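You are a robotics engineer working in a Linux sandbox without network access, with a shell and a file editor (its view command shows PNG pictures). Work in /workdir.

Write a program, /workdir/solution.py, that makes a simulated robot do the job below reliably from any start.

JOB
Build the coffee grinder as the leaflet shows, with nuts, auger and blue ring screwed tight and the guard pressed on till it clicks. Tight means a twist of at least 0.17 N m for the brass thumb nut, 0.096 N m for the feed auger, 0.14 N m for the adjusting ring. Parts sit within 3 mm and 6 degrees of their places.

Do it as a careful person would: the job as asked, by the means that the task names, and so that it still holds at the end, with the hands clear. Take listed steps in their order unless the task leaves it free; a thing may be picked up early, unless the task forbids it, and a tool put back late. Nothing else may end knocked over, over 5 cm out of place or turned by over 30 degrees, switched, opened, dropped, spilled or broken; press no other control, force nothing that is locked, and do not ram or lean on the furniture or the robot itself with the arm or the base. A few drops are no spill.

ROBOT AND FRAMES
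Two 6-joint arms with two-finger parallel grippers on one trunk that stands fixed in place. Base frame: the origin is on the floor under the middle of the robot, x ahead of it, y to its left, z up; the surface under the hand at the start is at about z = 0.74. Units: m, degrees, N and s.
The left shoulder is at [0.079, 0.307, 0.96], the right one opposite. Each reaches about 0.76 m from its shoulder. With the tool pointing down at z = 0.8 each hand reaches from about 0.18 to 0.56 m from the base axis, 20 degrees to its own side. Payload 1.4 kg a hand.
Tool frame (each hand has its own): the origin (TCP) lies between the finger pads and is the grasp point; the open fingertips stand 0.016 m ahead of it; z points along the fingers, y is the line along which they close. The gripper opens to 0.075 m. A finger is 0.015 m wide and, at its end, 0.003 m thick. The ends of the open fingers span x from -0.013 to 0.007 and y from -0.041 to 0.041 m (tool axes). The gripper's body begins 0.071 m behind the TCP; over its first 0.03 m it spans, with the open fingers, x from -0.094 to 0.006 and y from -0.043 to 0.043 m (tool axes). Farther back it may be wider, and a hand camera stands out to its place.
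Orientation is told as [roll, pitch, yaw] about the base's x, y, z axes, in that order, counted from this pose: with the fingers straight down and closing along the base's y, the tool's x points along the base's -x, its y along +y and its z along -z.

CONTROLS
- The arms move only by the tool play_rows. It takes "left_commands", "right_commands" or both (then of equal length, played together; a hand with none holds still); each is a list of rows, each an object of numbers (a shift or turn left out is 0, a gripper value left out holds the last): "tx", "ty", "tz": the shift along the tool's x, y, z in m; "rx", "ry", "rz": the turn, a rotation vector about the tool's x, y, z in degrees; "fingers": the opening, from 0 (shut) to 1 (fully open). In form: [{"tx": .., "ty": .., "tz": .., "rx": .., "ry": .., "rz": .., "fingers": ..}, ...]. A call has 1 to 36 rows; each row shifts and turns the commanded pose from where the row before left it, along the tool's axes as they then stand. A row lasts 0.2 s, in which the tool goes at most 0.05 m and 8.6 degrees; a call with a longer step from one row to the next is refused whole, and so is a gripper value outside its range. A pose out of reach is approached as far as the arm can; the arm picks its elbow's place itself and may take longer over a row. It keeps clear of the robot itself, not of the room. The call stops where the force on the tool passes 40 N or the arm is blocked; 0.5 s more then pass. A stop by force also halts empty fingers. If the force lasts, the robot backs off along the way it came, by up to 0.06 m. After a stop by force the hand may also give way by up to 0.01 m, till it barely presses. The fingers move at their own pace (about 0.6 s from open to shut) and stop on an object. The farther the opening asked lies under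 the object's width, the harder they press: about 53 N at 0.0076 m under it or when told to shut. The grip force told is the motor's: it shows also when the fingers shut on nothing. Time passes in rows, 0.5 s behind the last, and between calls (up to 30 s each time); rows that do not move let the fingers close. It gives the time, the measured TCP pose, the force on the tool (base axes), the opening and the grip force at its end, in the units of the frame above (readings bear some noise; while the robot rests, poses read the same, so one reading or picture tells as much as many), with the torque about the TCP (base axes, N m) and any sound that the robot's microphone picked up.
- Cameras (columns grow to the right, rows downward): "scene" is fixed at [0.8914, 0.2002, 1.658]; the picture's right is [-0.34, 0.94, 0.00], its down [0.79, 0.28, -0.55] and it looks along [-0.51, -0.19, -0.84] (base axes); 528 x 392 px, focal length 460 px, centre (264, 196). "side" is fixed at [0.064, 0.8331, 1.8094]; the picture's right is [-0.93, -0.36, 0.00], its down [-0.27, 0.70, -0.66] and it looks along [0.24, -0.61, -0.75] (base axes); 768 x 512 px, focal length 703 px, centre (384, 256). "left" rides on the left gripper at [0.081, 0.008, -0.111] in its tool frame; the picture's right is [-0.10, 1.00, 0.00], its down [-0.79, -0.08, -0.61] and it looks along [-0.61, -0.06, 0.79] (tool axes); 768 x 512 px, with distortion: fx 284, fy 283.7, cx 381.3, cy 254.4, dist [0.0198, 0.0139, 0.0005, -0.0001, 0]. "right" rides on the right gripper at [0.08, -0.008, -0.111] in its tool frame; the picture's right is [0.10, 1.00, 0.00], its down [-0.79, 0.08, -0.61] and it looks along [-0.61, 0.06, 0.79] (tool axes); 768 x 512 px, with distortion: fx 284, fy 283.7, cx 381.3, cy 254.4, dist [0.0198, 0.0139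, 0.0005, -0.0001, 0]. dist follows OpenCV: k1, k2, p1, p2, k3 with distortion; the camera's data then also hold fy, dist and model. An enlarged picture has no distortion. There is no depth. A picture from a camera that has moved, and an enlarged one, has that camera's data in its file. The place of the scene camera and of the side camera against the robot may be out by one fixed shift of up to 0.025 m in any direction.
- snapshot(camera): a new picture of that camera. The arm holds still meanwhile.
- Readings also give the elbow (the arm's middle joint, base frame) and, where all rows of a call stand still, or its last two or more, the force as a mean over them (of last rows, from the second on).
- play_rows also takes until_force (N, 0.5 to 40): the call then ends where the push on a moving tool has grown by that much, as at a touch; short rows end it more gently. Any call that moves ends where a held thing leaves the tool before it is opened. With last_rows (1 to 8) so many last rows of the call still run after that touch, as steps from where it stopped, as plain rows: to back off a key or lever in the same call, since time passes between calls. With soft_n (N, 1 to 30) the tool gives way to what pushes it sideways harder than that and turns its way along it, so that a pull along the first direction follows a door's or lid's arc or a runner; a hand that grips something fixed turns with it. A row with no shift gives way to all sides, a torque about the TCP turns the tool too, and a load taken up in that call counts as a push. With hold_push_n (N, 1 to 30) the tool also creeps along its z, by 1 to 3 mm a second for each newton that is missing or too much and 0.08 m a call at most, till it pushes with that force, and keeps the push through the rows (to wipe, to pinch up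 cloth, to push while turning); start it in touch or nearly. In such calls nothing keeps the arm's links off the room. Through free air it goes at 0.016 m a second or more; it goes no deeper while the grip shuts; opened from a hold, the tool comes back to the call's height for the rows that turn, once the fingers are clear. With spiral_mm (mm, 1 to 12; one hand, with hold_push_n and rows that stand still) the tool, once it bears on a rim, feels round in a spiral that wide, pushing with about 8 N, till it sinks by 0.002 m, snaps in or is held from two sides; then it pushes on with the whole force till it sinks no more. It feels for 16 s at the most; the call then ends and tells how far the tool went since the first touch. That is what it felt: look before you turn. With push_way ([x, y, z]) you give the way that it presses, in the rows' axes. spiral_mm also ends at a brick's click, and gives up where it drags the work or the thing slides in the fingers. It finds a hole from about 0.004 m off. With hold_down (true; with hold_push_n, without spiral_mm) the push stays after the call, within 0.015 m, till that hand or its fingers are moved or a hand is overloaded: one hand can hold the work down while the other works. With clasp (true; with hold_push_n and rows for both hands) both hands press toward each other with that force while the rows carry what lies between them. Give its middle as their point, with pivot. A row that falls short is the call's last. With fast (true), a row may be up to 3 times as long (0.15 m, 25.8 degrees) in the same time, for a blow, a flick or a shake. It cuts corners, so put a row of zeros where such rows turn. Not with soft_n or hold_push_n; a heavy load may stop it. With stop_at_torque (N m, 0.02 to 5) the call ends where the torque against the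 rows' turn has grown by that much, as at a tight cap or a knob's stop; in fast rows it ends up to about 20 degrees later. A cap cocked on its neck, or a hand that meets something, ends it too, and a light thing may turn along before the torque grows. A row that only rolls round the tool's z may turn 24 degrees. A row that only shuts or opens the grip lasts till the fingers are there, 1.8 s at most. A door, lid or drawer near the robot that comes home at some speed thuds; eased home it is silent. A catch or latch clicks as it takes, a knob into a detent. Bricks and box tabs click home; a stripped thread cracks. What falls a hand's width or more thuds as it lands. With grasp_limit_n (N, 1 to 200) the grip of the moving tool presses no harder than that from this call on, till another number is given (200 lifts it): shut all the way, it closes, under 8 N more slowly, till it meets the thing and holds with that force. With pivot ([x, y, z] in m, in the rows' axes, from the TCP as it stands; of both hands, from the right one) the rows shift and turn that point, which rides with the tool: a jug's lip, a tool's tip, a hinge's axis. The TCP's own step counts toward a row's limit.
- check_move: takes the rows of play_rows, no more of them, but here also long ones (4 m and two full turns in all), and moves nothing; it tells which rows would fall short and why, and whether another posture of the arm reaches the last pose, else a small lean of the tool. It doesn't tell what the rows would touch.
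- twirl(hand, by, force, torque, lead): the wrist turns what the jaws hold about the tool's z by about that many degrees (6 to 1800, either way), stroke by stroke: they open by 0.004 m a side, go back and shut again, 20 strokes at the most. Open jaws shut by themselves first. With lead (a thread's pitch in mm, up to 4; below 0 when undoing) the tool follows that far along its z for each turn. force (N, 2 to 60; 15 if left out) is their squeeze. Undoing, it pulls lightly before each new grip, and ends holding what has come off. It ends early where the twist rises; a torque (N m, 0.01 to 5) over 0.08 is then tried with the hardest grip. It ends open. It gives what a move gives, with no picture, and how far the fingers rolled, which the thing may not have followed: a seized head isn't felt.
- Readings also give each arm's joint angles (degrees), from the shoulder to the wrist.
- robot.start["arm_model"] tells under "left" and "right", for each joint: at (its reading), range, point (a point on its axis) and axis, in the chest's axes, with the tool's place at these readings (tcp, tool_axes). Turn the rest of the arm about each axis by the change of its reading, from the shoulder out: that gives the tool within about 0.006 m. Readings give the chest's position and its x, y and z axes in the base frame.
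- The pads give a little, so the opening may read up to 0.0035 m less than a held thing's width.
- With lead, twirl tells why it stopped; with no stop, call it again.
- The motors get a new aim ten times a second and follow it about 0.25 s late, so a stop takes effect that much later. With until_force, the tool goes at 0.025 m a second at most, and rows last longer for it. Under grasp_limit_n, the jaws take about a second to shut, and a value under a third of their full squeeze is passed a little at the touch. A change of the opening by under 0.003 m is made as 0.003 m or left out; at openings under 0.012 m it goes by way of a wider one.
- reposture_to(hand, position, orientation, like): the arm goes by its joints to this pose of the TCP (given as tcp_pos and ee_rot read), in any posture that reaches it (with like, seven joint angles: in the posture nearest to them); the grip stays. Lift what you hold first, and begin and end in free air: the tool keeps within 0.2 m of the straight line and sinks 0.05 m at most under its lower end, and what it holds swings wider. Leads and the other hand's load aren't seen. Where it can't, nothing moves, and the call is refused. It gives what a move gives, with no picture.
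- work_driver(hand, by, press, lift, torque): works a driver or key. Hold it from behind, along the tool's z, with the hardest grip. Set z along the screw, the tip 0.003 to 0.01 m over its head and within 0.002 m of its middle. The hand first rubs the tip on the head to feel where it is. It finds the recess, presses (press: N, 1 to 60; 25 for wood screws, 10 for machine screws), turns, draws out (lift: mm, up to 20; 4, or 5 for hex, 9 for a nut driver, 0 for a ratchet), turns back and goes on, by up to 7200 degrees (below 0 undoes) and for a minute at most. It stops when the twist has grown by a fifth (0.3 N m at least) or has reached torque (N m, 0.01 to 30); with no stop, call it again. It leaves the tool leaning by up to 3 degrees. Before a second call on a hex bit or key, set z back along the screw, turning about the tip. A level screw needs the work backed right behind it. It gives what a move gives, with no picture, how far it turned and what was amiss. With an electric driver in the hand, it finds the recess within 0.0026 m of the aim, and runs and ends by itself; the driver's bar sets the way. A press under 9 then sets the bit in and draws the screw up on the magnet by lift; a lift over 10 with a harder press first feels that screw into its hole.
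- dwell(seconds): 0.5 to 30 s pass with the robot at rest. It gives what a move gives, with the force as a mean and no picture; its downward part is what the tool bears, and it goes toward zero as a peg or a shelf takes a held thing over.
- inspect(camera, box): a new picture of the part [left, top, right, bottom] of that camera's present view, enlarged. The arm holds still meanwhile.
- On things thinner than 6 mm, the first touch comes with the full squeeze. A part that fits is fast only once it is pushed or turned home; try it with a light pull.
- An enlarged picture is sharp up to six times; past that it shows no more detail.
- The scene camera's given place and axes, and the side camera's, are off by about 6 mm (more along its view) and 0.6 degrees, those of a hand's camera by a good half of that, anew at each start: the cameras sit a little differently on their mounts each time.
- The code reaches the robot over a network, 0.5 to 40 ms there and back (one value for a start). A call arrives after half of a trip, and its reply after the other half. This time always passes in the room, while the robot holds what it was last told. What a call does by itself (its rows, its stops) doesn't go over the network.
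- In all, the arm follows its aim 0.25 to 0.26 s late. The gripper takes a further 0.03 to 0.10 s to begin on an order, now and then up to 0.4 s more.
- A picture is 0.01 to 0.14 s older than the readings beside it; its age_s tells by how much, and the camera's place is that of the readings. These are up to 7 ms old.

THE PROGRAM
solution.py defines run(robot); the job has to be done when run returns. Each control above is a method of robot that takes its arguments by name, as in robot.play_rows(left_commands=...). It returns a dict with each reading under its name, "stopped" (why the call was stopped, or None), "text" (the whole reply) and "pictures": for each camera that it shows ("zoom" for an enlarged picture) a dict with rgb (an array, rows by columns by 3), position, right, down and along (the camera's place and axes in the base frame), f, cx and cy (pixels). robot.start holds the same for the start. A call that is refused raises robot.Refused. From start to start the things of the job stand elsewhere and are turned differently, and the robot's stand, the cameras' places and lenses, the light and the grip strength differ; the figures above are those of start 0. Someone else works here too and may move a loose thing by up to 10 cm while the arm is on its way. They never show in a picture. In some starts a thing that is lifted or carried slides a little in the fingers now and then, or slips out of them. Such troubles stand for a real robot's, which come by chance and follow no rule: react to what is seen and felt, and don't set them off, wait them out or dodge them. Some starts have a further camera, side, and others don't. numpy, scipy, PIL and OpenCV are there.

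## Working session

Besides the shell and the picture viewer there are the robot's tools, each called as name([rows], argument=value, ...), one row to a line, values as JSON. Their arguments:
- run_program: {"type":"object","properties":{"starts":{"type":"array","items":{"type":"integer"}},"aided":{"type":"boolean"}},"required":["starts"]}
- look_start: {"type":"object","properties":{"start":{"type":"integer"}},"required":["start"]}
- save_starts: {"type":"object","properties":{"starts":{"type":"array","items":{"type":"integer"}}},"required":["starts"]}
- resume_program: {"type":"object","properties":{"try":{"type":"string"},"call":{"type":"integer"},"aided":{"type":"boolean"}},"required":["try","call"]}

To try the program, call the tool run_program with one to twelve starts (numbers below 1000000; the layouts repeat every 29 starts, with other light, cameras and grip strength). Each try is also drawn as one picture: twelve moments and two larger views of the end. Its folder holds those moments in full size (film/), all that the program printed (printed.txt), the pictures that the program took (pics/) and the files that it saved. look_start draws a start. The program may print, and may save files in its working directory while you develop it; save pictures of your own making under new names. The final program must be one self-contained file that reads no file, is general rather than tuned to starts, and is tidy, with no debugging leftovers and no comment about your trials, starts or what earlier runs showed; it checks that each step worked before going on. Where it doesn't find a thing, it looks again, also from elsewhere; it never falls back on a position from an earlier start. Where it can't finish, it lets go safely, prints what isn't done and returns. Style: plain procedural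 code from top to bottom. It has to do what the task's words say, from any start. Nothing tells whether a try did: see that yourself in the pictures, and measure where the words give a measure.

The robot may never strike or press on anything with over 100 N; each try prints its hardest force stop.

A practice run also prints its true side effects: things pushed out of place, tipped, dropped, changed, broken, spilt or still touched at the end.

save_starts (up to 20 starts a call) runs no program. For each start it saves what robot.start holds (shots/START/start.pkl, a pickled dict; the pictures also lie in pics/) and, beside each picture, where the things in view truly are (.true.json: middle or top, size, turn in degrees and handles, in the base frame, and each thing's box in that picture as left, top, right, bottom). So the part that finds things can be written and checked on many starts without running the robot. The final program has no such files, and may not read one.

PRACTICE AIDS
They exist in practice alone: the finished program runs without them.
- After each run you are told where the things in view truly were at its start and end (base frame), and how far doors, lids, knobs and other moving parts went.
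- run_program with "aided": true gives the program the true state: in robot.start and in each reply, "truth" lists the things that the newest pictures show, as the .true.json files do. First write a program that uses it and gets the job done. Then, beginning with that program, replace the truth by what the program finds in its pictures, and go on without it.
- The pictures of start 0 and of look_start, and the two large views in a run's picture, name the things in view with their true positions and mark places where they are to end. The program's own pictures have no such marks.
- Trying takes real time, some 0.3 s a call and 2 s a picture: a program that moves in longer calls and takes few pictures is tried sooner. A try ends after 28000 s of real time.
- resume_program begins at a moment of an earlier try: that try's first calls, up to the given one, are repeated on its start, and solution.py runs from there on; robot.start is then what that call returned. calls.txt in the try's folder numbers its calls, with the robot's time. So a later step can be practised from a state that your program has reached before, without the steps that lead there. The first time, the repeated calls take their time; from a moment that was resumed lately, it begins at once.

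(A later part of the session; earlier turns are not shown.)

```bash
cd /workdir; cat src/70_work.py src/80_job.py
```

```text
# ---------------------------------------------------------------- handling parts

def seat_of(kind, number):
    """Where a part belongs, going by the part that it rests on."""
    host = {SPRING: CHAMBER, CARRIER: CHAMBER, BURR: CARRIER, RING: CARRIER, GASKET: RING, GUARD: RING}.get(kind)
    if host is None:
        return job.base.pose @ kind.seats[number]
    under = parts_of(host)[0].seat
    under = frame(turn(UP * heading(under[:, 0])), under[:3, 3])
    return job.base.pose @ under @ inverse(host.seats[0]) @ kind.seats[number]


def take(item, way):
    arm, kind, grasp = way.arm, item.kind, way.grasp
    item.pose = way.pick @ grasp
    anchor(arm)
    descend_to(arm, shifted(way.pick, UP * 25 * MM), way.width + SPARE)
    view, radius = look_at(arm, ball(centre_of(item), extent(kind) + 16 * MM)), extent(kind) + kind.height / 2
    spread = (2.5 * MM, 2.5 * MM, 0.8 * MM, 1 * DEG, 1 * DEG, 2 * DEG)
    starts = item.pose, slid(kind.solids, item.pose, view, centre_of(item), extent(kind), 7 * MM)
    found = max((fit(kind.solids, pose, [view], radius, fine_grains(kind), spread, slack=0.05 * MM) for pose in starts),
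                key=lambda guess: guess.score)
    if found.score < 0.45 * item.score:
        raise Failed("the %s isn't under the hand" % kind.name)
    item.pose = found.pose
    pick = item.pose @ inverse(grasp)
    glide(arm, shifted(pick, UP * 12 * MM), learn=True)
    settle(arm, shifted(pick, UP * 12 * MM), UP * TIP, tolerance(1.5, 4, 2.5, 3), 3)
    glide(arm, pick)
    settle(arm, pick, UP * TIP, tolerance(2, 1.3, 3, 3), 3)
    item.refused.append((arm, way.pick))
    set_fingers(arm, (way.width - 6 * MM) * (kind is GASKET), kind.squeeze)
    if abs(arm.opening - way.width + 1 * MM) > 3.5 * MM and kind is not GASKET:
        raise Failed("the fingers missed the %s" % kind.name)
    item.grasp, item.home = inverse(hand_pose(arm)) @ item.pose, item.pose
    item.grasp[1, 3] = grasp[1, 3]
    arm.held, arm.width, arm.grip_width = item, way.width, arm.opening
    if kind is not BASE:
        rise(arm)


def rise(arm, pace=1):
    """Lifts the hand straight up; if it is over what is built, then clear of that."""
    pose = hand_pose(arm)
    top = max(carried(item.pose, item.kind.hull)[:, 2].max() for item in built())
    needed = (top + 8 * MM - hand_points(arm, pose)[:, 2].min()) * (flat_length(pose[:3, 3] - job.base.pose[:3, 3]) < 0.09)
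    follow(arm, nearest_joints(arm, [shifted(pose, UP * height) for height in np.linspace(0, max(needed, 28 * MM), 5)[1:]]), pace=pace)


def set_down(arm, pose):
    """Sets the held part on the ground."""
    item = arm.held
    goal = pose @ inverse(item.grasp)
    descend_to(arm, shifted(goal, UP * 22 * MM))
    glide(arm, shifted(goal, UP * 5 * MM), learn=True)
    glide(arm, shifted(goal, -UP * 2 * MM))
    settle(arm, shifted(goal, -UP * 1 * MM), item.grasp[:3, 3], tolerance(20, 2, 4, 20), 2)
    let_go(arm)
    item.pose = righted(item.kind, item.pose)
    withdraw(arm)


def lined_up(arm, seat):
    """The tool's pose that puts the held part on seat with the least turn."""
    item = arm.held
    spin = heading((inverse(seat) @ hand_pose(arm) @ item.grasp)[:, 0])
    if item.kind.folds:
        spin -= wrap(spin, 2 * np.pi / item.kind.folds)
    return seat @ frame(turn(UP * spin)) @ inverse(item.grasp)


def height_over(arm, seat):
    return (hand_pose(arm) @ arm.held.grasp)[2, 3] - seat[2, 3]


def shoulder_sink(arm, point):
    """How a point of the tool moves for each radian that the shoulder alone lets it down."""
    pose, points, axes = chain(arm, true_joints(arm))
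    return cross(axes[1], carried(pose, point) - points[1])


def sink(arm, point, depth):
    """Lets the hand down, or up, by the shoulder alone, as far as it goes without force."""
    end = carried(hand_pose(arm), point)[2] - depth
    for more in np.array([0, 1.5, 3]) * MM * np.sign(depth):
        left = carried(hand_pose(arm), point)[2] - end
        if left * np.sign(depth) < 2.5 * MM or (more > 0 and arm.force[2] > 4):
            return
        follow(arm, [true_joints(arm) + np.eye(6)[1] * (left + more) / -shoulder_sink(arm, point)[2]])


def aim_over(arm, seat):
    """Sets the part where the shoulder alone will lower it onto its pin."""
    kind, foot = arm.held.kind, arm.held.grasp[:3, 3]
    slope = shoulder_sink(arm, foot)
    slope /= -slope[2]
    shear = np.eye(6)
    shear[:2, 2] = slope[:2]
    goal = shifted(lined_up(arm, seat), UP * (kind.entry - 1 * MM) - slope * (HOVER + 1 * MM))
    spin = np.clip(0.6 * MM / kind.radius / DEG, 0, 3) if kind.folds else 20
    if norm((goal - hand_pose(arm))[:3, 3]) > 7 * MM:
        glide(arm, goal, learn=True)
    return settle(arm, goal, foot, tolerance(0.7, 3, 2.5 if kind.radius > 20 * MM else 4, spin) @ shear, 8)


def on_pin(arm):
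    """Whether something holds the part back as the wrist sways it to all sides."""
    foot, aim = arm.held.grasp[:3, 3], arm.aim.copy()
    start, ways = carried(hand_pose(arm), foot), []
    for angle in np.array([0, 120, 240]) * DEG:
        sway = np.array([0, 0, 0, np.cos(angle), np.sin(angle), 0]) * 2.3 * DEG
        send(arm, [aim + sway / 2, aim + sway])
        ways.append(flat_length(carried(hand_pose(arm), foot) - start))
    send(arm, [aim])
    return max(ways) < 4.5 * MM


def has_entered(arm, number):
    """Whether the held part, let down, is on its pin or in its bore. Where something stopped it, the pictures tell."""
    kind = arm.held.kind
    if height_over(arm, seat_of(kind, number)) < max(kind.entry - 4.5 * MM, 1.5 * MM) and arm.force[2] < 2.5 and not kind.tight:
        return kind is not SPRING or on_pin(arm)
    follow(arm, [true_joints(arm)])
    sight_held(arm)
    offset = (hand_pose(arm) @ arm.held.grasp - seat_of(kind, number))[:3, 3]
    depth = kind.entry - offset[2]
    return depth > 2 * MM and flat_length(offset) < (3.6 * MM if depth > 4 * MM else 2 * MM)


def enter(arm, number):
    """Gets the held part onto its pin or into its bore."""
    item, kind = arm.held, arm.held.kind
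    for aside in (0, 0, 1, 1j, -1, -1j):
        if sight_held(arm) < 0.12:
            raise Failed("the %s isn't seen in the fingers" % kind.name)
        seat = seat_of(kind, number)
        aim_over(arm, shifted(seat, np.array([aside.real, aside.imag, 0]) * 1.3 * MM))
        sink(arm, item.grasp[:3, 3], height_over(arm, seat) - max(kind.entry - 7 * MM, -1 * MM))
        if has_entered(arm, number):
            return seat_of(kind, number)
        glide(arm, shifted(hand_pose(arm), UP * (kind.entry + HOVER + 3 * MM - height_over(arm, seat))))
    raise Failed("the %s doesn't go onto its place" % kind.name)


def let_go(arm):
    item = arm.held
    item.pose, arm.held = hand_pose(arm) @ item.grasp, None
    follow(arm, [true_joints(arm)])
    set_fingers(arm, arm.width + 5 * MM)
    return item


def withdraw(arm):
    rise(arm, 1.5)
    set_fingers(arm, OPEN)


def confirm(arm, item, number, highest):
    """Looks, if need be from other sides too, whether a part is on its pin. Tells how far it stands over its seat."""
    for yaw in (None, -50, 50):
        seat = seat_of(item.kind, number)
        if yaw:
            travel(arm, viewpoint(arm, seat[:3, 3] + item.kind.middle, yaw * DEG, 0.07), OPEN)
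        height, score = sight_seated(arm, item, seat, 0, highest)
        if score > (0.2 if yaw else 0.24):
            return height
    item.seat = None
    raise Failed("the %s isn't on its place" % item.kind.name)


def put_on(way, number):
    """Brings the held part to its place and lets it slide down there."""
    arm = way.arm
    item, kind, job.clicked = arm.held, arm.held.kind, False
    descend_to(arm, shifted(way.place @ way.grasp @ inverse(item.grasp), UP * (kind.entry + 12 * MM)))
    watch(arm, way.place[:3, 3] + UP * kind.entry / 2)
    seat = enter(arm, number)
    depth = max(way.stop, kind.entry - 7 * MM) if kind.tight else way.stop or -1 * MM
    glide(arm, shifted(lined_up(arm, seat), UP * depth))
    let_go(arm)
    drop = item.pose[2, 3] - seat[2, 3]
    item.pose = shifted(item.pose, -UP * drop)
    withdraw(arm)
    return confirm(arm, item, number, max(drop, 0) + 3 * MM)


def press_plan(item, top, avoid):
    """The handiest arm and pose that set both fingertips on a part's crown, turned away from the poses to avoid."""
    opening, poses = 2 * item.kind.crown - 2 * MM, GRASP_TURNS.copy()
    corner = poses[..., :3, 2] * TIP - poses[..., :3, 0] * np.clip(poses[..., 2:3, 0] * 0.1, -5 * MM, 5 * MM)
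    poses[..., :3, 3] = top - corner
    costs = np.array([strain(arm, poses, opening, 30 * MM, 2 * DEG) for arm in job.arms])
    costs += ((LEANS - 11 * DEG) / (15 * DEG)) ** 2 + sum(3 * (poses[..., :3, 1] @ bad[:3, 1]) ** 2 for bad in avoid)
    cloud = cloud_near(top, item)
    for k in np.argsort(costs.ravel())[:400]:
        index = np.unravel_index(k, costs.shape)
        if np.isfinite(costs[index]) and room_at(poses[index[1:]], opening, cloud) > 1.5 * MM:
            return job.arms[index[0]], poses[index[1:]], opening
    raise Failed("no hand can press on the %s" % item.kind.name)


def press(item, number, height, avoid):
    """Presses a part down with the fingertips, harder and harder, until it clicks or the force is spent."""
    kind, seat = item.kind, seat_of(item.kind, number)
    arm, pose, opening = press_plan(item, seat[:3, 3] + UP * (height + kind.crown_height), avoid)
    avoid.append(pose)
    descend_to(arm, shifted(pose, UP * 20 * MM), OPEN)
    watch(arm, seat[:3, 3])
    pose = shifted(pose, -UP * height)
    height = confirm(arm, item, number, kind.entry)
    pose = shifted(pose, (seat_of(kind, number) - seat)[:3, 3] + UP * height)
    set_fingers(arm, opening)
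    glide(arm, shifted(pose, UP * 4 * MM), learn=True)
    settle(arm, shifted(pose, UP * 4 * MM), UP * TIP, tolerance(1.3, 2.5, 3, 8), 4)
    glide(arm, shifted(pose, -UP * 1 * MM))
    for force in np.arange(5, 2 * kind.push, 4.5):
        low = (hand_pose(arm) - pose)[2, 3]
        stopped = glide(arm, shifted(pose, UP * (low - 1 * MM)), push=-UP * force, may_stop=True)
        if stopped or job.clicked or arm.force[2] > kind.push:
            break
    follow(arm, [true_joints(arm)])
    withdraw(arm)
    return confirm(arm, item, number, max(height, 0) + 2 * MM)


def stroke_plan(item, low):
    """The longest run of tool poses, clockwise round a seated part, along which the fingers can hold it."""
    table, widths, dislike = grasp_table(item.kind)
    cloud, best = cloud_near(low, item), None
    for arm in sorted(job.arms, key=lambda arm: span(arm, low)):
        for poses, width, extra in zip(frame(None, low) @ table[:3], widths, dislike):
            cost = strain(arm, poses, width, item.kind.entry + 10 * MM)
            for lean in np.flatnonzero((LEANS > -1 * DEG) & (LEANS < 51 * DEG)):
                run = []
                for spin in range(2 * len(SPINS), 0, -1):
                    pose = poses[spin % len(SPINS), lean]
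                    fits = np.isfinite(cost[spin % len(SPINS), lean]) and room_at(pose, width + 7 * MM, cloud) > 2 * MM
                    run = run + [pose] if fits else []
                    merit = min(len(run), 42) - 4 * extra - LEANS[lean] / (5 * DEG) - 20 * span(arm, low)
                    if len(run) > 3 and (best is None or merit > best.merit):
                        best = Record(arm=arm, merit=merit, poses=run, width=width, low=low)
    if best is None:
        raise Failed("no hand can turn the %s" % item.kind.name)
    return best


def tighten(arm, item, axis, wide):
    """With a firm grip, turns on in small steps until the wrist bears well over the twist that is asked for."""
    set_fingers(arm, 0, 40)
    start, joints, aim = hand_pose(arm), true_joints(arm), arm.aim.copy()
    wanted, angle, twist = 1.5 * item.kind.tight + 0.08, 0.0, -0.1
    while twist < wanted and angle < 50 * DEG:
        angle += max((wanted + 0.06 - twist) / STIFFNESS[5], 1.2 * DEG)
        send(arm, [aim + joint_path(arm, [turned(start, -UP * angle, axis)])[0] - joints])
        twist = (arm.torque[2] + (abs(arm.aim[5] - arm.joints[5]) - arm.lag[:, 5].mean()) * STIFFNESS[5]) / 2
    follow(arm, [true_joints(arm)])
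    set_fingers(arm, wide)
    if twist < wanted:
        glide(arm, start)
    return twist >= wanted


def rewind(arm, path):
    follow(arm, path[:np.argmin(np.abs(path[:, 5] - true_joints(arm)[5])) + 1][::-1], learn=True, pace=2.9)


def screw(item, number):
    """Screws a part down by light strokes, whose slip spares the thread, and then tightens it."""
    kind, seat = item.kind, seat_of(item.kind, number)
    run = stroke_plan(item, seat[:3, 3])
    arm, wide, height = run.arm, run.width + 10 * MM, item.pose[2, 3] - seat[2, 3]
    descend_to(arm, shifted(run.poses[0], UP * (height + 25 * MM)), wide)
    watch(arm, seat[:3, 3])
    height, _ = sight_seated(arm, item, seat, height, kind.entry)
    advance, met = kind.pitch * len(run.poses) / len(SPINS), False
    for stroke, spent in enumerate(np.arange(-height, height + 6 * MM + 3 * advance, advance), 1):
        seat, near = seat_of(kind, number), 2.2 * MM + 0.25 * max(spent, 0)
        poses = [shifted(pose, seat[:3, 3] - run.low + UP * max(height, 0)) for pose in run.poses]
        path = joint_path(arm, poses)
        if stroke == 1:
            glide(arm, poses[0], learn=True)
        settle(arm, poses[0], UP * TIP, tolerance(2.2 - 0.7 * met, 1.6, 5, 10), 2)
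        if met and height < near and tighten(arm, item, seat[:3, 3], wide):
            withdraw(arm)
            return confirm(arm, item, number, 3 * MM)
        set_fingers(arm, 0, kind.stroke_grip)
        stop = {"stop_at_torque": 0.07} if height < near + advance and not met else {}
        met = follow(arm, path, push=-UP * 2, pace=2, may_stop=True, **stop) or height < -1 * MM
        set_fingers(arm, wide)
        rewind(arm, path)
        height -= advance
        if met or stroke % max(4, 80 // len(poses)) == 0:
            height, _ = sight_seated(arm, item, seat, max(height, 0), max(height, 0) + 3 * MM)
    raise Failed("the %s doesn't screw down" % kind.name)


# ---------------------------------------------------------------- the job

def locate(kind, number):
    """The handiest loose part of a kind, freshly looked at."""
    for attempt in range(6):
        items = [item for item in loose() if item.kind is kind]
        if items:
            item = min(items, key=lambda item: slant(item.pose) + norm((item.pose - seat_of(kind, number))[:3, 3]))
            before = thing(kind, item.pose)
            if study(item) > 0.27 - 0.02 * attempt:
                return item
            job.lost.append(before)
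        search(kind)
    raise Failed("the %s isn't found" % kind.name)


def stage(item, way):
    take(item, way)
    set_down(way.arm, way.place @ way.grasp)
    item.refused = []


def fetch(kind, number):
    """Takes a part in a grasp that suits its place, setting it down on the way where that helps."""
    for stagings in range(5):
        item = locate(kind, number)
        way = plan(item, seat_of(kind, number), kind.entry)
        cost = way.cost - 2 * stagings if way else np.inf
        detour = plan_staging(item, number, cost) if cost > 3.5 else None
        if detour:
            stage(item, detour)
        elif way:
            take(item, way)
            return way
        else:
            break
    raise Failed("no hand can bring the %s to its place" % kind.name)


def recover():
    """Puts back what a hand still holds and gets the hands clear of the work."""
    for arm in job.arms:
        item = arm.held
        if item and item is not job.base and arm.opening > arm.grip_width - 3 * MM:
            rise(arm)
            set_down(arm, item.home)
        elif item or headroom(arm, hand_pose(arm)) < 8 * MM:
            arm.width = max(arm.width * bool(item), arm.opening)
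            if item:
                let_go(arm)
                item.pose = righted(item.kind, item.pose)
            set_fingers(arm, arm.width + 5 * MM)
            withdraw(arm)


def persist(step, *arguments):
    """Tries a step again and again, clearing up after each mishap."""
    for _ in range(7):
        try:
            recover()
            if job.base_lost:
                search(BASE)
            return step(*arguments)
        except (Failed, job.robot.Refused, ValueError, IndexError, cv2.error) as mishap:
            print("Trying again:", mishap)
    raise Failed("the tries are used up")


def base_goal():
    """The spot in the lane between the boards where both arms can work on the base, and the ground it sweeps on the way."""
    start, beside = job.base.pose[:3, 3], beside_boards(job.cells)
    inland = cv2.distanceTransform(job.table, cv2.DIST_L2, 5) * 4 * MM
    lane = (inland > 0.105) & between_boards(job.cells) & (beside > 0.105) & (beside < 0.2)
    lane &= (job.cells[..., 0] > 0.385) & (job.cells[..., 0] < start[0])
    reach = sum(np.maximum(flat_length(job.cells - arm.square[0]), 0.43) for arm in job.arms) / 2
    cost = reach + 3 * np.maximum(BASE.radius + 20 * MM - beside, 0) + 0.15 * flat_length(job.cells - start)
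    best = np.unravel_index(np.where(lane, cost, np.inf).argmin(), cost.shape)
    goal = np.array([*job.cells[best][:2], TABLE])
    if not lane[best] or np.mean([max(span(arm, start), 0.45) for arm in job.arms]) < reach[best] + 0.035:
        return None, None
    along = np.clip(dot((job.cells - start)[..., :2], (goal - start)[:2]) / flat_length(goal - start) ** 2, 0, 1)
    return goal, flat_length(job.cells - start - along[..., None] * (goal - start)) < BASE.radius + 6 * MM


def drag(goal):
    """Draws the base over the table by its shaft."""
    way = plan(job.base, shifted(job.base.pose, (goal - job.base.pose[:3, 3]) * [1, 1, 0]))
    if way is None:
        return
    take(job.base, way)
    job.base_lost = True
    arm, shaft = way.arm, carried(job.base.grasp, BASE.grips[0, :3])
    start = hand_pose(arm)
    whole = (goal - carried(start, shaft)) * [1, 1, 0]
    for _ in range(12):
        done = dot(carried(hand_pose(arm), shaft) - carried(start, shaft), unit(whole))
        if done > norm(whole) - 12 * MM:
            break
        glide(arm, shifted(start, unit(whole) * min(done + 35 * MM, norm(whole))), push=unit(whole) * 11)
    let_go(arm)
    withdraw(arm)
    job.base.pose = frame(None, [*carried(job.base.pose, BASE.grips[0, :3])[:2], TABLE])
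    study_base()


def bring_base():
    """Draws the base into good reach of both arms, after clearing its way."""
    goal, zone = base_goal()
    if goal is None:
        return
    for item in sorted(loose(), key=lambda item: -item.kind.radius):
        if zone[cell_of(carried(item.pose, item.kind.hull))].any():
            if study(item) < 0.25:
                job.lost.append(thing(item.kind, item.pose))
                search(item.kind)
                raise Failed("the %s isn't where it was" % item.kind.name)
            way = plan_staging(item, 0, np.inf, zone)
            if way:
                stage(item, way)
    study_base()
    drag(goal)


def fit_part(kind, number):
    """Puts one part on, unless it is on already, and screws or presses it home."""
    seat = seat_of(kind, number)
    on = [item for item in built() if item.kind is kind and flat_length((item.pose - seat)[:3, 3]) < 10 * MM]
    if on:
        item, height = on[0], (on[0].pose - seat)[2, 3]
    else:
        way = fetch(kind, number)
        item = way.arm.held
        height = put_on(way, number)
    tried = []
    if kind.tight:
        height = screw(item, number)
    while kind.push and len(tried) < 2 and (height > 2 * MM or kind is GUARD and not job.clicked):
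        height = press(item, number, height, tried)
    if height > 3.5 * MM and kind is not SPRING or kind is GUARD and not job.clicked:
        raise Failed("the %s isn't home" % kind.name)


def start_up(robot):
    job.robot, job.random = robot, np.random.default_rng(1)
    job.arms = [make_arm(name, robot.start) for name in ("right", "left")]
    job.base = thing(BASE, np.eye(4))
    job.base.seat = np.eye(4)
    job.things, job.fittings, job.lost, job.searches = [], [], [], 0
    job.clicked, job.base_lost = False, False
    take_readings(robot.start)
    for arm in job.arms:
        arm.lens = make_view(arm, robot.start["pictures"][arm.name])
    for arm in job.arms:
        anchor(arm)


def run(robot):
    start_up(robot)
    steps = [(kind, number) for kind in LEAFLET for number in range(len(kind.seats))]
    try:
        persist(survey)
        persist(bring_base)
        while steps:
            persist(fit_part, *steps[0])
            steps.pop(0)
    except Failed:
        print("Not done:", ", ".join(kind.name for kind, _ in steps))
    try:
        persist(lambda: [park(arm) for arm in job.arms])
    except Failed:
        print("The hands could not be parked.")
    if not steps:
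        print("The grinder is built.")
```

```bash
cd /workdir; cat src/60_look.py src/25_move.py src/36_parts.py
```

```text
# ---------------------------------------------------------------- looking

SURVEY = [(0.32, 0.44, 0.93, 10, -5, 0), (0.45, 0.48, 0.92, 75, 10, 0), (0.47, 0.42, 0.93, -20, 15, 14),
          (0.47, 0.32, 0.93, 85, 0, -10), (0.56, 0.30, 0.92, 5, 28, -10), (0.52, 0.13, 0.92, 25, 25, 5),
          (0.45, 0.20, 0.93, -90, 0, 0), (0.42, 0.04, 0.92, -45, 10, 15), (0.38, 0.08, 0.93, 50, 0, 0),
          (0.29, 0.18, 0.91, 15, -18, -10)]


def tour(arm, stray=0.0):
    """Pictures of the arm's half of the table from many sides; stray varies the viewpoints."""
    views = []
    for x, y, z, yaw, lean, roll in SURVEY:
        pose = tool_pose([x, arm.side * y, z], arm.side * yaw * DEG, lean * DEG, arm.side * roll * DEG)
        varied = turned(shifted(pose, job.random.uniform(-stray, stray, 3) * [1, 1, 0]),
                        UP * job.random.uniform(-stray, stray) * 10, pose[:3, 3])
        travel(arm, varied if postures(arm, varied)[1] > 0 else pose, OPEN, pace=2)
        views.append(look(arm))
    park(arm)
    return views


def survey():
    """Finds the arms' true geometry, the boards, the base and the parts."""
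    views = [arm.lens for arm in job.arms]
    for arm in job.arms:
        park(arm)
    for arm in job.arms:
        views += tour(arm)
        seat_camera(arm, [view for view in views if view.arm is arm])
    pairs = matched_rays(views)
    calibrate(views, pairs)
    map_ground(views)
    job.things = [job.base]
    middle = np.mean([board.pose[:3, 3] for board in job.boards], 0)
    find_base(views, [middle + [ahead, 0, 0] for ahead in (-0.03, 0.05, 0.13)], 0.045)
    find_parts(views, LARGE)
    recalibrate(views, pairs)
    job.fittings = [thing(kind, board.pose @ frame(None, np.array([x, y, 8]) * MM))
                    for board, fittings in zip(job.boards, BOARD_FITTINGS) for kind, x, y in fittings]
    find_parts(views, SMALL)


def search(kind):
    """Looks over the table again, from other viewpoints, and finds the base and all loose parts afresh."""
    job.searches += 1
    views = [view for arm in job.arms for view in tour(arm, 0.04)]
    job.things = built()
    find_base(views, [job.base.pose[:3, 3] + [x, y, 0] for x, y in ((0, 0), (-0.06, -0.06), (-0.06, 0.06), (0.06, -0.06), (0.06, 0.06))], 0.05)
    kinds = LARGE + SMALL
    find_parts(views, sorted(kinds, key=lambda other: other is not kind) if job.searches % 2 == 0 else kinds)


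def ball(centre, radius):
    return centre + unit(np.random.default_rng(0).normal(size=(60, 3))) * radius


def solids_of(items):
    return [solid for item in items for solid in placed(item.kind.solids, item.pose)]


def fine_grains(kind):
    return (2, 1.2, 0.7, 0.45) if kind.radius > 35 * MM else (1.2, 0.7, 0.4, 0.25)


def views_round(point, radius, distance):
    """Enlarged pictures of a place from two sides."""
    arm, views = min(job.arms, key=lambda arm: span(arm, point)), []
    yaws = (np.array([-40, 40]) + job.random.uniform(-12, 12)) * DEG
    for yaw in yaws[::-1] if arm.side * arm.joints[5] < 0 else yaws:
        travel(arm, viewpoint(arm, point, yaw, distance), OPEN, pace=2)
        views.append(look_at(arm, ball(point, radius)))
    return views


def study(item):
    """Looks at a loose part closely. Tells how well the pictures bear it out."""
    return recognise(item, views_round(centre_of(item), extent(item.kind) + 16 * MM, 0.06 + 0.8 * item.kind.radius))


def study_base():
    centre = job.base.pose[:3, 3].copy()
    views = views_round(centre + UP * 30 * MM, 0.13, 0.16)
    find_base(views, [centre], 0.015)
    move_base(fit(BASE.solids, job.base.pose, views, 0.16, (1.2, 0.8), LYING_FLAT, slack=0.7 * MM).pose)


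def rest_height(kind, pose):
    """How far a part's lowest point lies over the ground, or over its pegs."""
    points = carried(pose, kind.hull)
    height = np.min(points[:, 2] - ground_height(points))
    return height - 7 * MM * (kind in (WASHER, PADDLE, CONE) and height > 3.5 * MM)


def righted(kind, pose):
    """The nearest pose in which a part stands or lies on flat ground."""
    pose = turned(pose, -unit(cross(UP, pose[:3, 2])) * wrap(slant(pose), np.pi / 2), carried(pose, kind.middle))
    return shifted(pose, -UP * rest_height(kind, pose))


def recognise(item, views):
    """Finds from close pictures where a loose part is and how it lies."""
    kind, centre, grains = SPRING_CLOSE_UP if item.kind is SPRING else item.kind, centre_of(item), fine_grains(item.kind)
    scans = scan(kind, edge_patches(views, centre, extent(kind) + 10 * MM, grains[1] * MM), centre, 8 * MM)
    poses = [item.pose]
    for tilt in (0, *kind.tilts):
        poses += [pose for _, pose in scans if abs(slant(pose) - tilt * DEG) < DEG][:2 if tilt else 1]
    best = best_fit(kind, poses, views, grains, LYING_ANYHOW, slack=0.7 * MM)
    if kind in (NUT, AUGER):
        flipped = best.pose @ turned(np.eye(4), [np.pi, 0, 0], kind.middle)
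        best = best_fit(kind, [best.pose, flipped], views, grains, LYING_ANYHOW, slack=0.7 * MM)
    flat = best_fit(kind, [righted(kind, best.pose)], views, grains, RESTING, slack=0.7 * MM)
    on_edge = abs(beside_boards(carried(best.pose, kind.middle))) < kind.radius + 2 * MM
    if flat.score > best.score * (0.93 if on_edge else 0.75):
        best = flat
    item.pose, item.score = best.pose, best.score
    return rating(kind, best, views)


def fit_assembly(view, point, cover):
    """Where a picture shows the base with what is built on it."""
    solids = [solid for item in built() for solid in placed(item.kind.solids, item.seat)]
    start = frame(turn(UP * heading(job.base.pose[:, 0])), [*job.base.pose[:2, 3], TABLE])
    spread = (4 * MM, 4 * MM, 1 * MM, 0.3 * DEG, 0.3 * DEG, 2 * DEG)
    start = slid(solids, start, view, point, 0.12, 14 * MM, cover)
    sight = point - view.pose[:3, 3]
    start = shifted(start, sight * (TABLE - start[2, 3]) / sight[2] * (sight[2] < -0.6 * norm(sight)))
    return fit(solids, start, [view], 0.16, (1.2, 0.6), spread, cover, slack=0.01 * MM)


def watch(arm, point):
    """Lets the other hand look on from its own side."""
    watcher = other(arm)
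    hand = hand_pose(watcher)
    if angle_between(hand[:3, 2], point - hand[:3, 3]) < 14 * DEG and watcher.opening > 0.07:
        return
    for pose in viewpoints(watcher, point, -watcher.side * 25 * DEG, (0.27, 0.33, 0.4, 0.22, 0.17), (45, 35, 55, 25, 15)):
        if arms_apart(watcher, joint_path(watcher, [pose])[0], true_joints(arm)) > 0.1:
            return travel(watcher, pose, OPEN, polite=False, pace=2)
    park(watcher)


def two_views(arm, point, radius):
    """Pictures of the work by both hands, made to agree on the assembly. Tells also what covers the work in them."""
    hand = hand_pose(arm)
    cover = [gripper(hand, arm.opening)] + (placed(arm.held.kind.solids, hand @ arm.held.grasp) if arm.held else [])
    views = [look_at(eye, ball(point, radius)) for eye in (arm, other(arm))]
    for view in views:
        found = fit_assembly(view, point, cover)
        view.score = found.score
        if view.arm is arm:
            if found.score < 0.25:
                job.base_lost = True
                raise Failed("the base isn't where it was")
            move_base(found.pose)
        else:
            change = job.base.pose @ inverse(found.pose)
            view.pose, view.hand = change @ view.pose, change @ view.hand
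    return views


def sight_held(arm):
    """Finds how a part that hangs over its seat sits in the fingers, and where the seat is."""
    item, kind = arm.held, arm.held.kind
    views = two_views(arm, carried(hand_pose(arm) @ item.grasp, -UP * 12 * MM), max(kind.radius + 10 * MM, 45 * MM))
    to_tool = inverse(views[0].hand)
    local = [altered(view, pose=to_tool @ view.pose, hand=to_tool @ view.hand) for view in views]
    cover = [gripper(np.eye(4), arm.opening)] + placed(solids_of(built()), to_tool)
    spread = (2.5 * MM, 0.6 * MM, 2.5 * MM, 2 * DEG, 6 * DEG, 3 * DEG)
    sight = unit((carried(item.grasp, kind.middle) - arm.mount[:3, 3]) * [1, 0, 1])
    solids = kind.solids
    if kind is GASKET:
        across = frame(turn(UP * (heading(item.grasp[1]) + np.pi / 2)))
        solids = [altered(solid, pose=across, squash=np.clip(arm.opening / arm.width, 0.5, 1)) for solid in solids]
    found = [fit(solids, shifted(item.grasp, shift * MM), local, extent(kind) + kind.height / 2, fine_grains(kind), spread,
                 cover, 0.15 * MM) for shift in (0 * sight, 5 * sight, -5 * sight, 4 * UP)]
    best = max(found, key=lambda guess: (guess.score - 0.2) * guess.count ** 0.3 * (1.2 if guess is found[0] else 1))
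    item.grasp = best.pose
    return best.score


def sight_seated(arm, item, seat, expected, highest):
    """Finds how far over its seat a part stands on its pin, and how clearly the pictures show it there."""
    kind = item.kind
    spin = heading((inverse(seat) @ item.pose)[:, 0]) * bool(kind.folds)
    place, item.seat = inverse(job.base.pose) @ seat @ frame(turn(UP * spin)), None
    views = two_views(arm, seat[:3, 3] + kind.middle, max(kind.radius + 10 * MM, 45 * MM))
    cover = [gripper(hand_pose(arm), arm.opening)] + solids_of(built())
    spread, found = (0.25 * MM, 0.25 * MM, 1.5 * MM, 1.5 * DEG, 1.5 * DEG, 2 * DEG), []
    for heights in ([expected], np.arange(0, max(highest, 0) + 2.4 * MM, 2.5 * MM)):
        poses = [shifted(job.base.pose @ place, UP * height) for height in heights]
        found.append(best_fit(kind, poses, views, fine_grains(kind)[1:], spread, cover, 0.15 * MM))
    best = found[int(found[1].score > found[0].score + 0.06)]
    item.pose, item.seat = best.pose, inverse(job.base.pose) @ best.pose
    return item.seat[2, 3] - place[2, 3], best.score

# ---------------------------------------------------------------- moving

def take_readings(reply):
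    for arm in job.arms:
        axes = Rotation.from_euler("xyz", reply[arm.name + "_ee_rot"], degrees=True).as_matrix() @ TOOL_DOWN
        angles = np.radians(reply[arm.name + "_joint angles"])[JOINTS]
        track_joints(arm, frame(axes, reply[arm.name + "_tcp_pos"]), angles, 0.04 * DEG)
        arm.opening = reply[arm.name + "_opening"]
        arm.force = np.array(reply[arm.name + "_wrist_force"])
        arm.torque = np.array(reply[arm.name + "_torque"])
    job.clicked |= any(sound in str(reply.get("heard")) for sound in ("snap", "click"))
    job.reply = reply


def anchor(arm):
    """Rows are steps from the last command, so after a stop that command is set afresh to where the arm stands."""
    for _ in range(2):
        arm.aim, arm.push = arm.joints.copy(), np.zeros(3)
        pose = inverse(arm.stand) @ chain(arm, arm.aim)[0]
        angles = Rotation.from_matrix(pose[:3, :3] @ TOOL_DOWN).as_euler("xyz", degrees=True)
        try:
            take_readings(job.robot.reposture_to(hand=arm.name, position=pose[:3, 3].tolist(), orientation=angles.tolist(),
                                                 like=np.insert(arm.aim / DEG, 2, 0).tolist()))
        except job.robot.Refused:
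            return
        if not job.reply["stopped"]:
            return


def send(arm, aims, opening=None, pace=1, may_stop=False, **options):
    """Plays motor aims as rows. Tells whether they were stopped, which is a mishap unless may_stop is set."""
    rows, pose = [], chain(arm, arm.aim)[0]
    for aim in aims:
        goal = chain(arm, aim)[0]
        step = inverse(pose) @ goal
        count = int(max(norm(step[:3, 3]) / 0.048, norm(turn_vector(step[:3, :3])) / (8.4 * DEG)) / pace) + 1
        for later in [between(pose, goal, k / count) for k in range(1, count + 1)]:
            step, pose = inverse(pose) @ later, later
            values = np.concatenate([step[:3, 3], turn_vector(step[:3, :3]) / DEG])
            rows.append(dict(zip(("tx", "ty", "tz", "rx", "ry", "rz"), values.tolist())))
    if opening is not None:
        rows[0]["fingers"] = float(np.clip(opening / OPEN, 0, 1))
    if pace > 1:
        options["fast"] = True
    for first in range(0, len(rows), 36):
        reply = job.robot.play_rows(**{arm.name + "_commands": rows[first:first + 36]}, **options)
        take_readings(reply)
        if reply["stopped"] or "out of reach" in reply["text"]:
            for each in job.arms:
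                anchor(each)
            if may_stop:
                return True
            raise Failed("the %s arm stopped: %s" % (arm.name, reply["stopped"] or "out of reach"))
    arm.aim = aims[-1].copy()
    return False


def set_fingers(arm, opening, force=200):
    send(arm, [arm.aim], opening, grasp_limit_n=force)


def follow(arm, path, opening=None, push=0 * UP, learn=False, pace=1, **options):
    """Moves through true joint angles. Each aim leads by what friction takes, and by what the push (N) needs."""
    now = true_joints(arm)
    path = np.array([now, *path])
    poses = np.array([chain(arm, joints)[0] for joints in path])
    lengths = [max(norm(step[:3]) / 0.03, norm(step[3:]) / (5.5 * DEG), 1e-6) / pace
               for step in map(pose_error, poses[1:], poses[:-1])]
    marks = np.concatenate([[0], np.cumsum(lengths)])
    share = np.linspace(0, 1, int(marks[-1]) + 4)[1:]
    path = np.array([np.interp(share * share * (3 - 2 * share) * marks[-1], marks, column) for column in path.T]).T
    aims, last, way = [], now, np.zeros(6)
    for k, joints in enumerate(path):
        coming = path[min(k + 2, len(path) - 1)] - last
        way = np.where(np.abs(coming) > 0.5 * LEAST, np.sign(coming), way)
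        last = np.where(way != 0, joints, last)
        lead = np.select([way < 0, way > 0], [-arm.lag[0] - PLAY, arm.lag[1] + PLAY], arm.play + (arm.lag[1] - arm.lag[0]) / 2)
        aim = motor_joints(arm, last) + lead
        pose, points, axes = chain(arm, joints)
        force = arm.push + (push - arm.push) * min((k + 1) / 3, 1)
        aims.append(aim + jacobian(carried(pose, UP * TIP), points, axes)[:3].T @ force / STIFFNESS)
    arm.push = push
    stopped = send(arm, aims, opening, pace, **options)
    if learn:
        went, ways = true_joints(arm) - now, np.array([[-1], [1]])
        seen = ways * (arm.aim - arm.joints) + 0.2 * DEG * (np.abs(went) < 0.3 * LEAST)
        rate = 0.5 if np.abs(went).max() < 3 * DEG else 0.15
        arm.lag = np.clip(arm.lag + rate * (way == ways) * np.clip(seen - arm.lag, -LAG, LAG), 0.2 * LAG, 2.2 * LAG)
    return stopped


def nearest_joints(arm, poses):
    return np.clip(postures(arm, np.array(poses))[0], *(arm.range + [1.5 * DEG, -1.5 * DEG]).T + arm.offset)


def joint_path(arm, poses):
    if postures(arm, np.array(poses))[1].min() < -5 * DEG:
        raise Failed("a move is out of the %s arm's reach" % arm.name)
    return nearest_joints(arm, poses)


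def glide(arm, goal, **options):
    """A straight move."""
    start = hand_pose(arm)
    return follow(arm, joint_path(arm, [between(start, goal, share) for share in (0.25, 0.5, 0.75, 1)]), **options)


def settle(arm, goal, point, weight, tries=5):
    """Nudges as few joints as will do until the tool stands at goal. The error that counts is weight times the
    shift of point (tool axes) and the turn; it is to get below 1."""
    choices = (np.arange(1, 64)[:, None] >> np.arange(6)) & 1 > 0
    for attempt in range(tries + 1):
        now = true_joints(arm)
        pose, points, axes = chain(arm, now)
        error = weight @ pose_error(goal @ frame(None, point), pose @ frame(None, point))
        if norm(error) < 1 or attempt == tries:
            return norm(error)
        slope, options = weight @ jacobian(carried(pose, point), points, axes), []
        for moving in choices:
            step = np.zeros(6)
            some = slope[:, moving]
            step[moving] = np.linalg.solve(some.T @ some + np.eye(moving.sum()) / (4 * DEG) ** 2, some.T @ error)
            step = np.sign(step) * np.maximum(np.abs(step), LEAST)
            options.append((norm(error - slope @ step) ** 2 + ((slope * SCATTER * moving) ** 2).sum(), step))
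        follow(arm, [now + min(options, key=lambda option: option[0])[1]], learn=True)


def tolerance(level_mm, height_mm, tilt, spin):
    return np.diag(1 / np.array([level_mm * MM, level_mm * MM, height_mm * MM, tilt * DEG, tilt * DEG, spin * DEG]))


# ---------------------------------------------------------------- the grinder (sizes in mm, z up from each part's foot)

POSTS = (90, 210, 330)
STUDS = (0, 180)


def kind(name, colour, solids, seats=(), grips=(), entry=0, folds=0, tilts=(), spins=1, squeeze=20):
    """seats: (radius, angle, height) on the base; grips: (x, y, z, width); entry: how far it slides to its seat;
    folds: in how many turns it fits, 0 for any; tilts: how it may lie; spins: in how many turns a fit is begun;
    squeeze: the grip (N); colour: see colour_of."""
    hull = np.concatenate([carried(solid.pose, skin(solid)) for solid in solids])
    height = hull[:, 2].max()
    return Record(name=name, solids=solids, hull=hull, height=height, radius=np.hypot(*hull[:, :2].T).max(),
                  middle=UP * height / 2, entry=entry * MM, folds=folds, grips=np.array(grips) * MM, tilts=tilts,
                  colour=np.array(colour), outlines={}, tight=0, push=0,
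                  spins=np.arange(spins) * 2 * np.pi / spins, squeeze=squeeze,
                  seats=[frame(None, (level(angle * DEG) * radius + UP * z) * MM) for radius, angle, z in seats])


TRAY = kind("board", (0, 0.35, -0.45), [block((-145, 145), (-135, 135), (0, 8), edges="t")], folds=2)

PEG = kind("peg", (0, 0.35, -0.45), [tube(2.5, 0, 0, 6)])
REST = kind("rest", (0, 0.35, -0.45), [block((-4, 4), (-12, 12), (0, 7)), tube(3.5, 0, 7, 11)])
BOARD_FITTINGS = ([(PEG, -110, y) for y in (-105, -60, -15)], [(REST, -100, 15), (REST, -10, -95), (REST, -20, -15)])

BASE = kind("grinder base", (0, 0, 0), [
    block((-95, 95), (-70, 70), (0, 12)), tube(36, 33, 12, 28, edges="tis"), tube(33, 0, 12, 16, edges=""),
    tube(9, 0, 16, 17, edges="t"), tube(4, 0, 17, 76.8, edges="s"), tube(4, 0, 76.8, 78, top=2.9, edges="t"),
    tube(15, 0, 13.5, 72, at=(0, 52, 27), lying=True, edges="bs"),
    tube(11, 0, -28.5, 13.5, at=(0, 52, 27), lying=True, edges="bs"),
    *[solid for spin in STUDS for solid in (
        tube(8, 0, 12, 28, at=(68, 0, 0), spin=spin, edges="tbs"), block((35, 61), (-2, 2), (12, 26), spin, "t"),
        tube(3, 0, 28, 42.3, at=(68, 0, 0), spin=spin, edges="s"),
        tube(3, 0, 42.3, 43.3, top=2, at=(68, 0, 0), spin=spin, edges="t"))]], grips=[(0, 0, 55, 8)], folds=1, squeeze=60)

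GEAR = kind("drive gear", (0.2, 0.06, 0.06), [tube(30.1, 0, 0.2, 8.7), *bevelled(10, 4.4, 8.7, 19, 1.3, "ts")],
            [(0, 0, 17)], [(0, 0, 16, 20)], 61, tilts=[13])

CHAMBER = kind("grinding chamber", (-1.47, 0.14, 0.03), [
    tube(36, 10, 0, 3.8), tube(29.8, 27.3, 3.8, 25.5, edges="tis"), tube(27.3, 16.5, 3.8, 10.5, edges="i"),
    block((-11, 11), (-54, -28), (9, 21)),
    *[solid for spin in STUDS for solid in (
        block((35, 59), (-8, 8), (0, 3.8), spin, "tb"), tube(11, 3.75, 0, 3.8, at=(68, 0, 0), spin=spin))],
    *[solid for spin in POSTS for solid in (
        block((28, 45), (-7, 7), (21, 25.4), spin), tube(2.5, 0, 25.4, 47.6, at=(38, 0, 0), spin=spin, edges="s"),
        tube(2.5, 0, 47.6, 48.7, top=1.5, at=(38, 0, 0), spin=spin, edges="t"))]],
    [(0, 0, 28)], [(0, 0, 22, 59.6), (0, -44, 17, 22), *[(*level(spin * DEG)[:2] * 38, 37, 5) for spin in POSTS]], 15.3, 1, squeeze=35)

NUT = kind("brass thumb nut", (-0.55, 0.34, -0.7), [*bevelled(12.25, 3.3, 4.7, 15, 0.8), tube(6.9, 3.3, 0, 4.7, edges="bsu")],
           [(68, spin, 31.8) for spin in STUDS], [(0, 0, 10, 24.4)], 11.5, tilts=[20, 48, 90, 180])

WASHER = kind("felt washer", (0.02, 0.15, -0.15), [tube(14.9, 4.5, 0.3, 4.7)], [(0, 0, 36)], [(0, 0, 3, 30)], 42)

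PADDLE = kind("paddle wheel", (-0.32, -0.53, -0.39), [tube(24.8, 0, 0.3, 2.2), tube(9, 4.4, 2.2, 7.8, edges="i")],
              [(0, 0, 41)], [(0, 0, 2, 50)], 37)

CONE = kind("cone burr", (-0.4, 0.1, -0.03), [tube(16.5, 0, 0.3, 7, edges="bs"), tube(16.7, 4.4, 7, 17.7, top=10.1, edges="tbis")],
            [(0, 0, 49)], [(0, 0, 5, 34)], 29, tilts=[20])

AUGER = kind("feed auger", (0.05, 0.08, 0.01), [
    tube(7.7, 4.2, 0, 10, edges="bsu"), tube(7.7, 0, 10, 19.8, edges="s"), tube(7.7, 0, 19.8, 22.1, top=5.6, edges="tbs"),
    coil(7.9, 2.9, 2, 18.5, 5)], [(0, 0, 67.3)], [(0, 0, 13, 18.5)], 10.7, tilts=[90], spins=5)

SPRING = kind("short spring", (-0.37, 0.16, -0.05), [tube(4.85, 3.2, 0.6, 13.4), tube(4.1, 3.9, 0, 14, edges="")],
              [(38, spin, 53.6) for spin in POSTS], [(0, 0, 12, 10)], 23.1, tilts=[90])
SPRING_CLOSE_UP = altered(SPRING, solids=[hoop(4, 2, z) for z in (1, 4, 7, 10, 13)], outlines={})

CARRIER = kind("burr carrier", (-0.9, 0.15, 0.01), [
    tube(26, 22, 0, 18), tube(25, 22, 18, 22.4, edges="ti"), tube(22, 18.7, 0, 3, edges="iu"),
    *[solid for spin in POSTS for solid in (
        block((25, 33), (-5, 5), (13.5, 18), spin, "tb"),
        tube(7.5, 3.05, 13.5, 18, at=(38, 0, 0), spin=spin, edges="tbisu"))]],
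    [(0, 0, 54.3)], [(0, 0, 17, 52)], 8.9, 3)

BURR = kind("ring burr", (-0.47, 0.24, -0.14), [tube(20.5, 17.3, 0, 0.9, edges=""), *bevelled(21.4, 17.3, 0.9, 24, 1)],
            [(0, 0, 57.5)], [(0, 0, 18, 42.8)], 19.3)

RING = kind("adjusting ring", (-0.94, -0.31, 0.62), [tube(29.4, 24.9, 0.3, 15.6), tube(24.9, 18, 9, 10.7, edges="i")],
            [(0, 0, 73.3)], [(0, 0, 12.5, 58.8)], 8.6)

GASKET = kind("hopper gasket", (-0.97, 1.0, -0.25), [tube(24.55, 17.85, 1, 9), tube(23.4, 19, 0, 10, edges="")],
              [(0, 0, 83.8)], [(0, 0, 8.5, 49)], 5.5, squeeze=6)

GUARD = kind("finger guard", (-1.45, 0.18, 0), [tube(29.3, 19.1, 0, 7.8), *bevelled(7.8, 0, 4, 23.7, 3, "ts")],
             [(0, 0, 90.3)], [(0, 0, 16, 16)], 6)

# Threads: the twist that counts as tight (N m), the pitch, and the grip (N) while running down.
for part, tight, pitch, stroke_grip in ((NUT, 0.17, 1, 8), (AUGER, 0.096, 1.25, 10), (RING, 0.14, 2, 6)):
    part.tight, part.pitch, part.stroke_grip = tight, pitch * MM, stroke_grip

# Where the fingertips press a part home: the radius and the height on it, and the most force (N).
for part, radius, height, force in ((GEAR, 8, 19, 8), (CHAMBER, 28.5, 25.5, 10), (WASHER, 8, 5, 6), (PADDLE, 8, 8, 6),
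                                    (CONE, 8, 17.6, 8), (CARRIER, 23.5, 22.4, 8), (BURR, 20, 24, 8), (GASKET, 21, 10, 16),
                                    (GUARD, 24, 7.5, 31)):
    part.crown, part.crown_height, part.push = radius * MM, height * MM, force

LARGE = [CHAMBER, GUARD, CARRIER, RING, GASKET, PADDLE, GEAR, BURR]
SMALL = [NUT, CONE, WASHER, AUGER, SPRING]
LEAFLET = [GEAR, CHAMBER, NUT, WASHER, PADDLE, CONE, AUGER, SPRING, CARRIER, BURR, RING, GASKET, GUARD]
```

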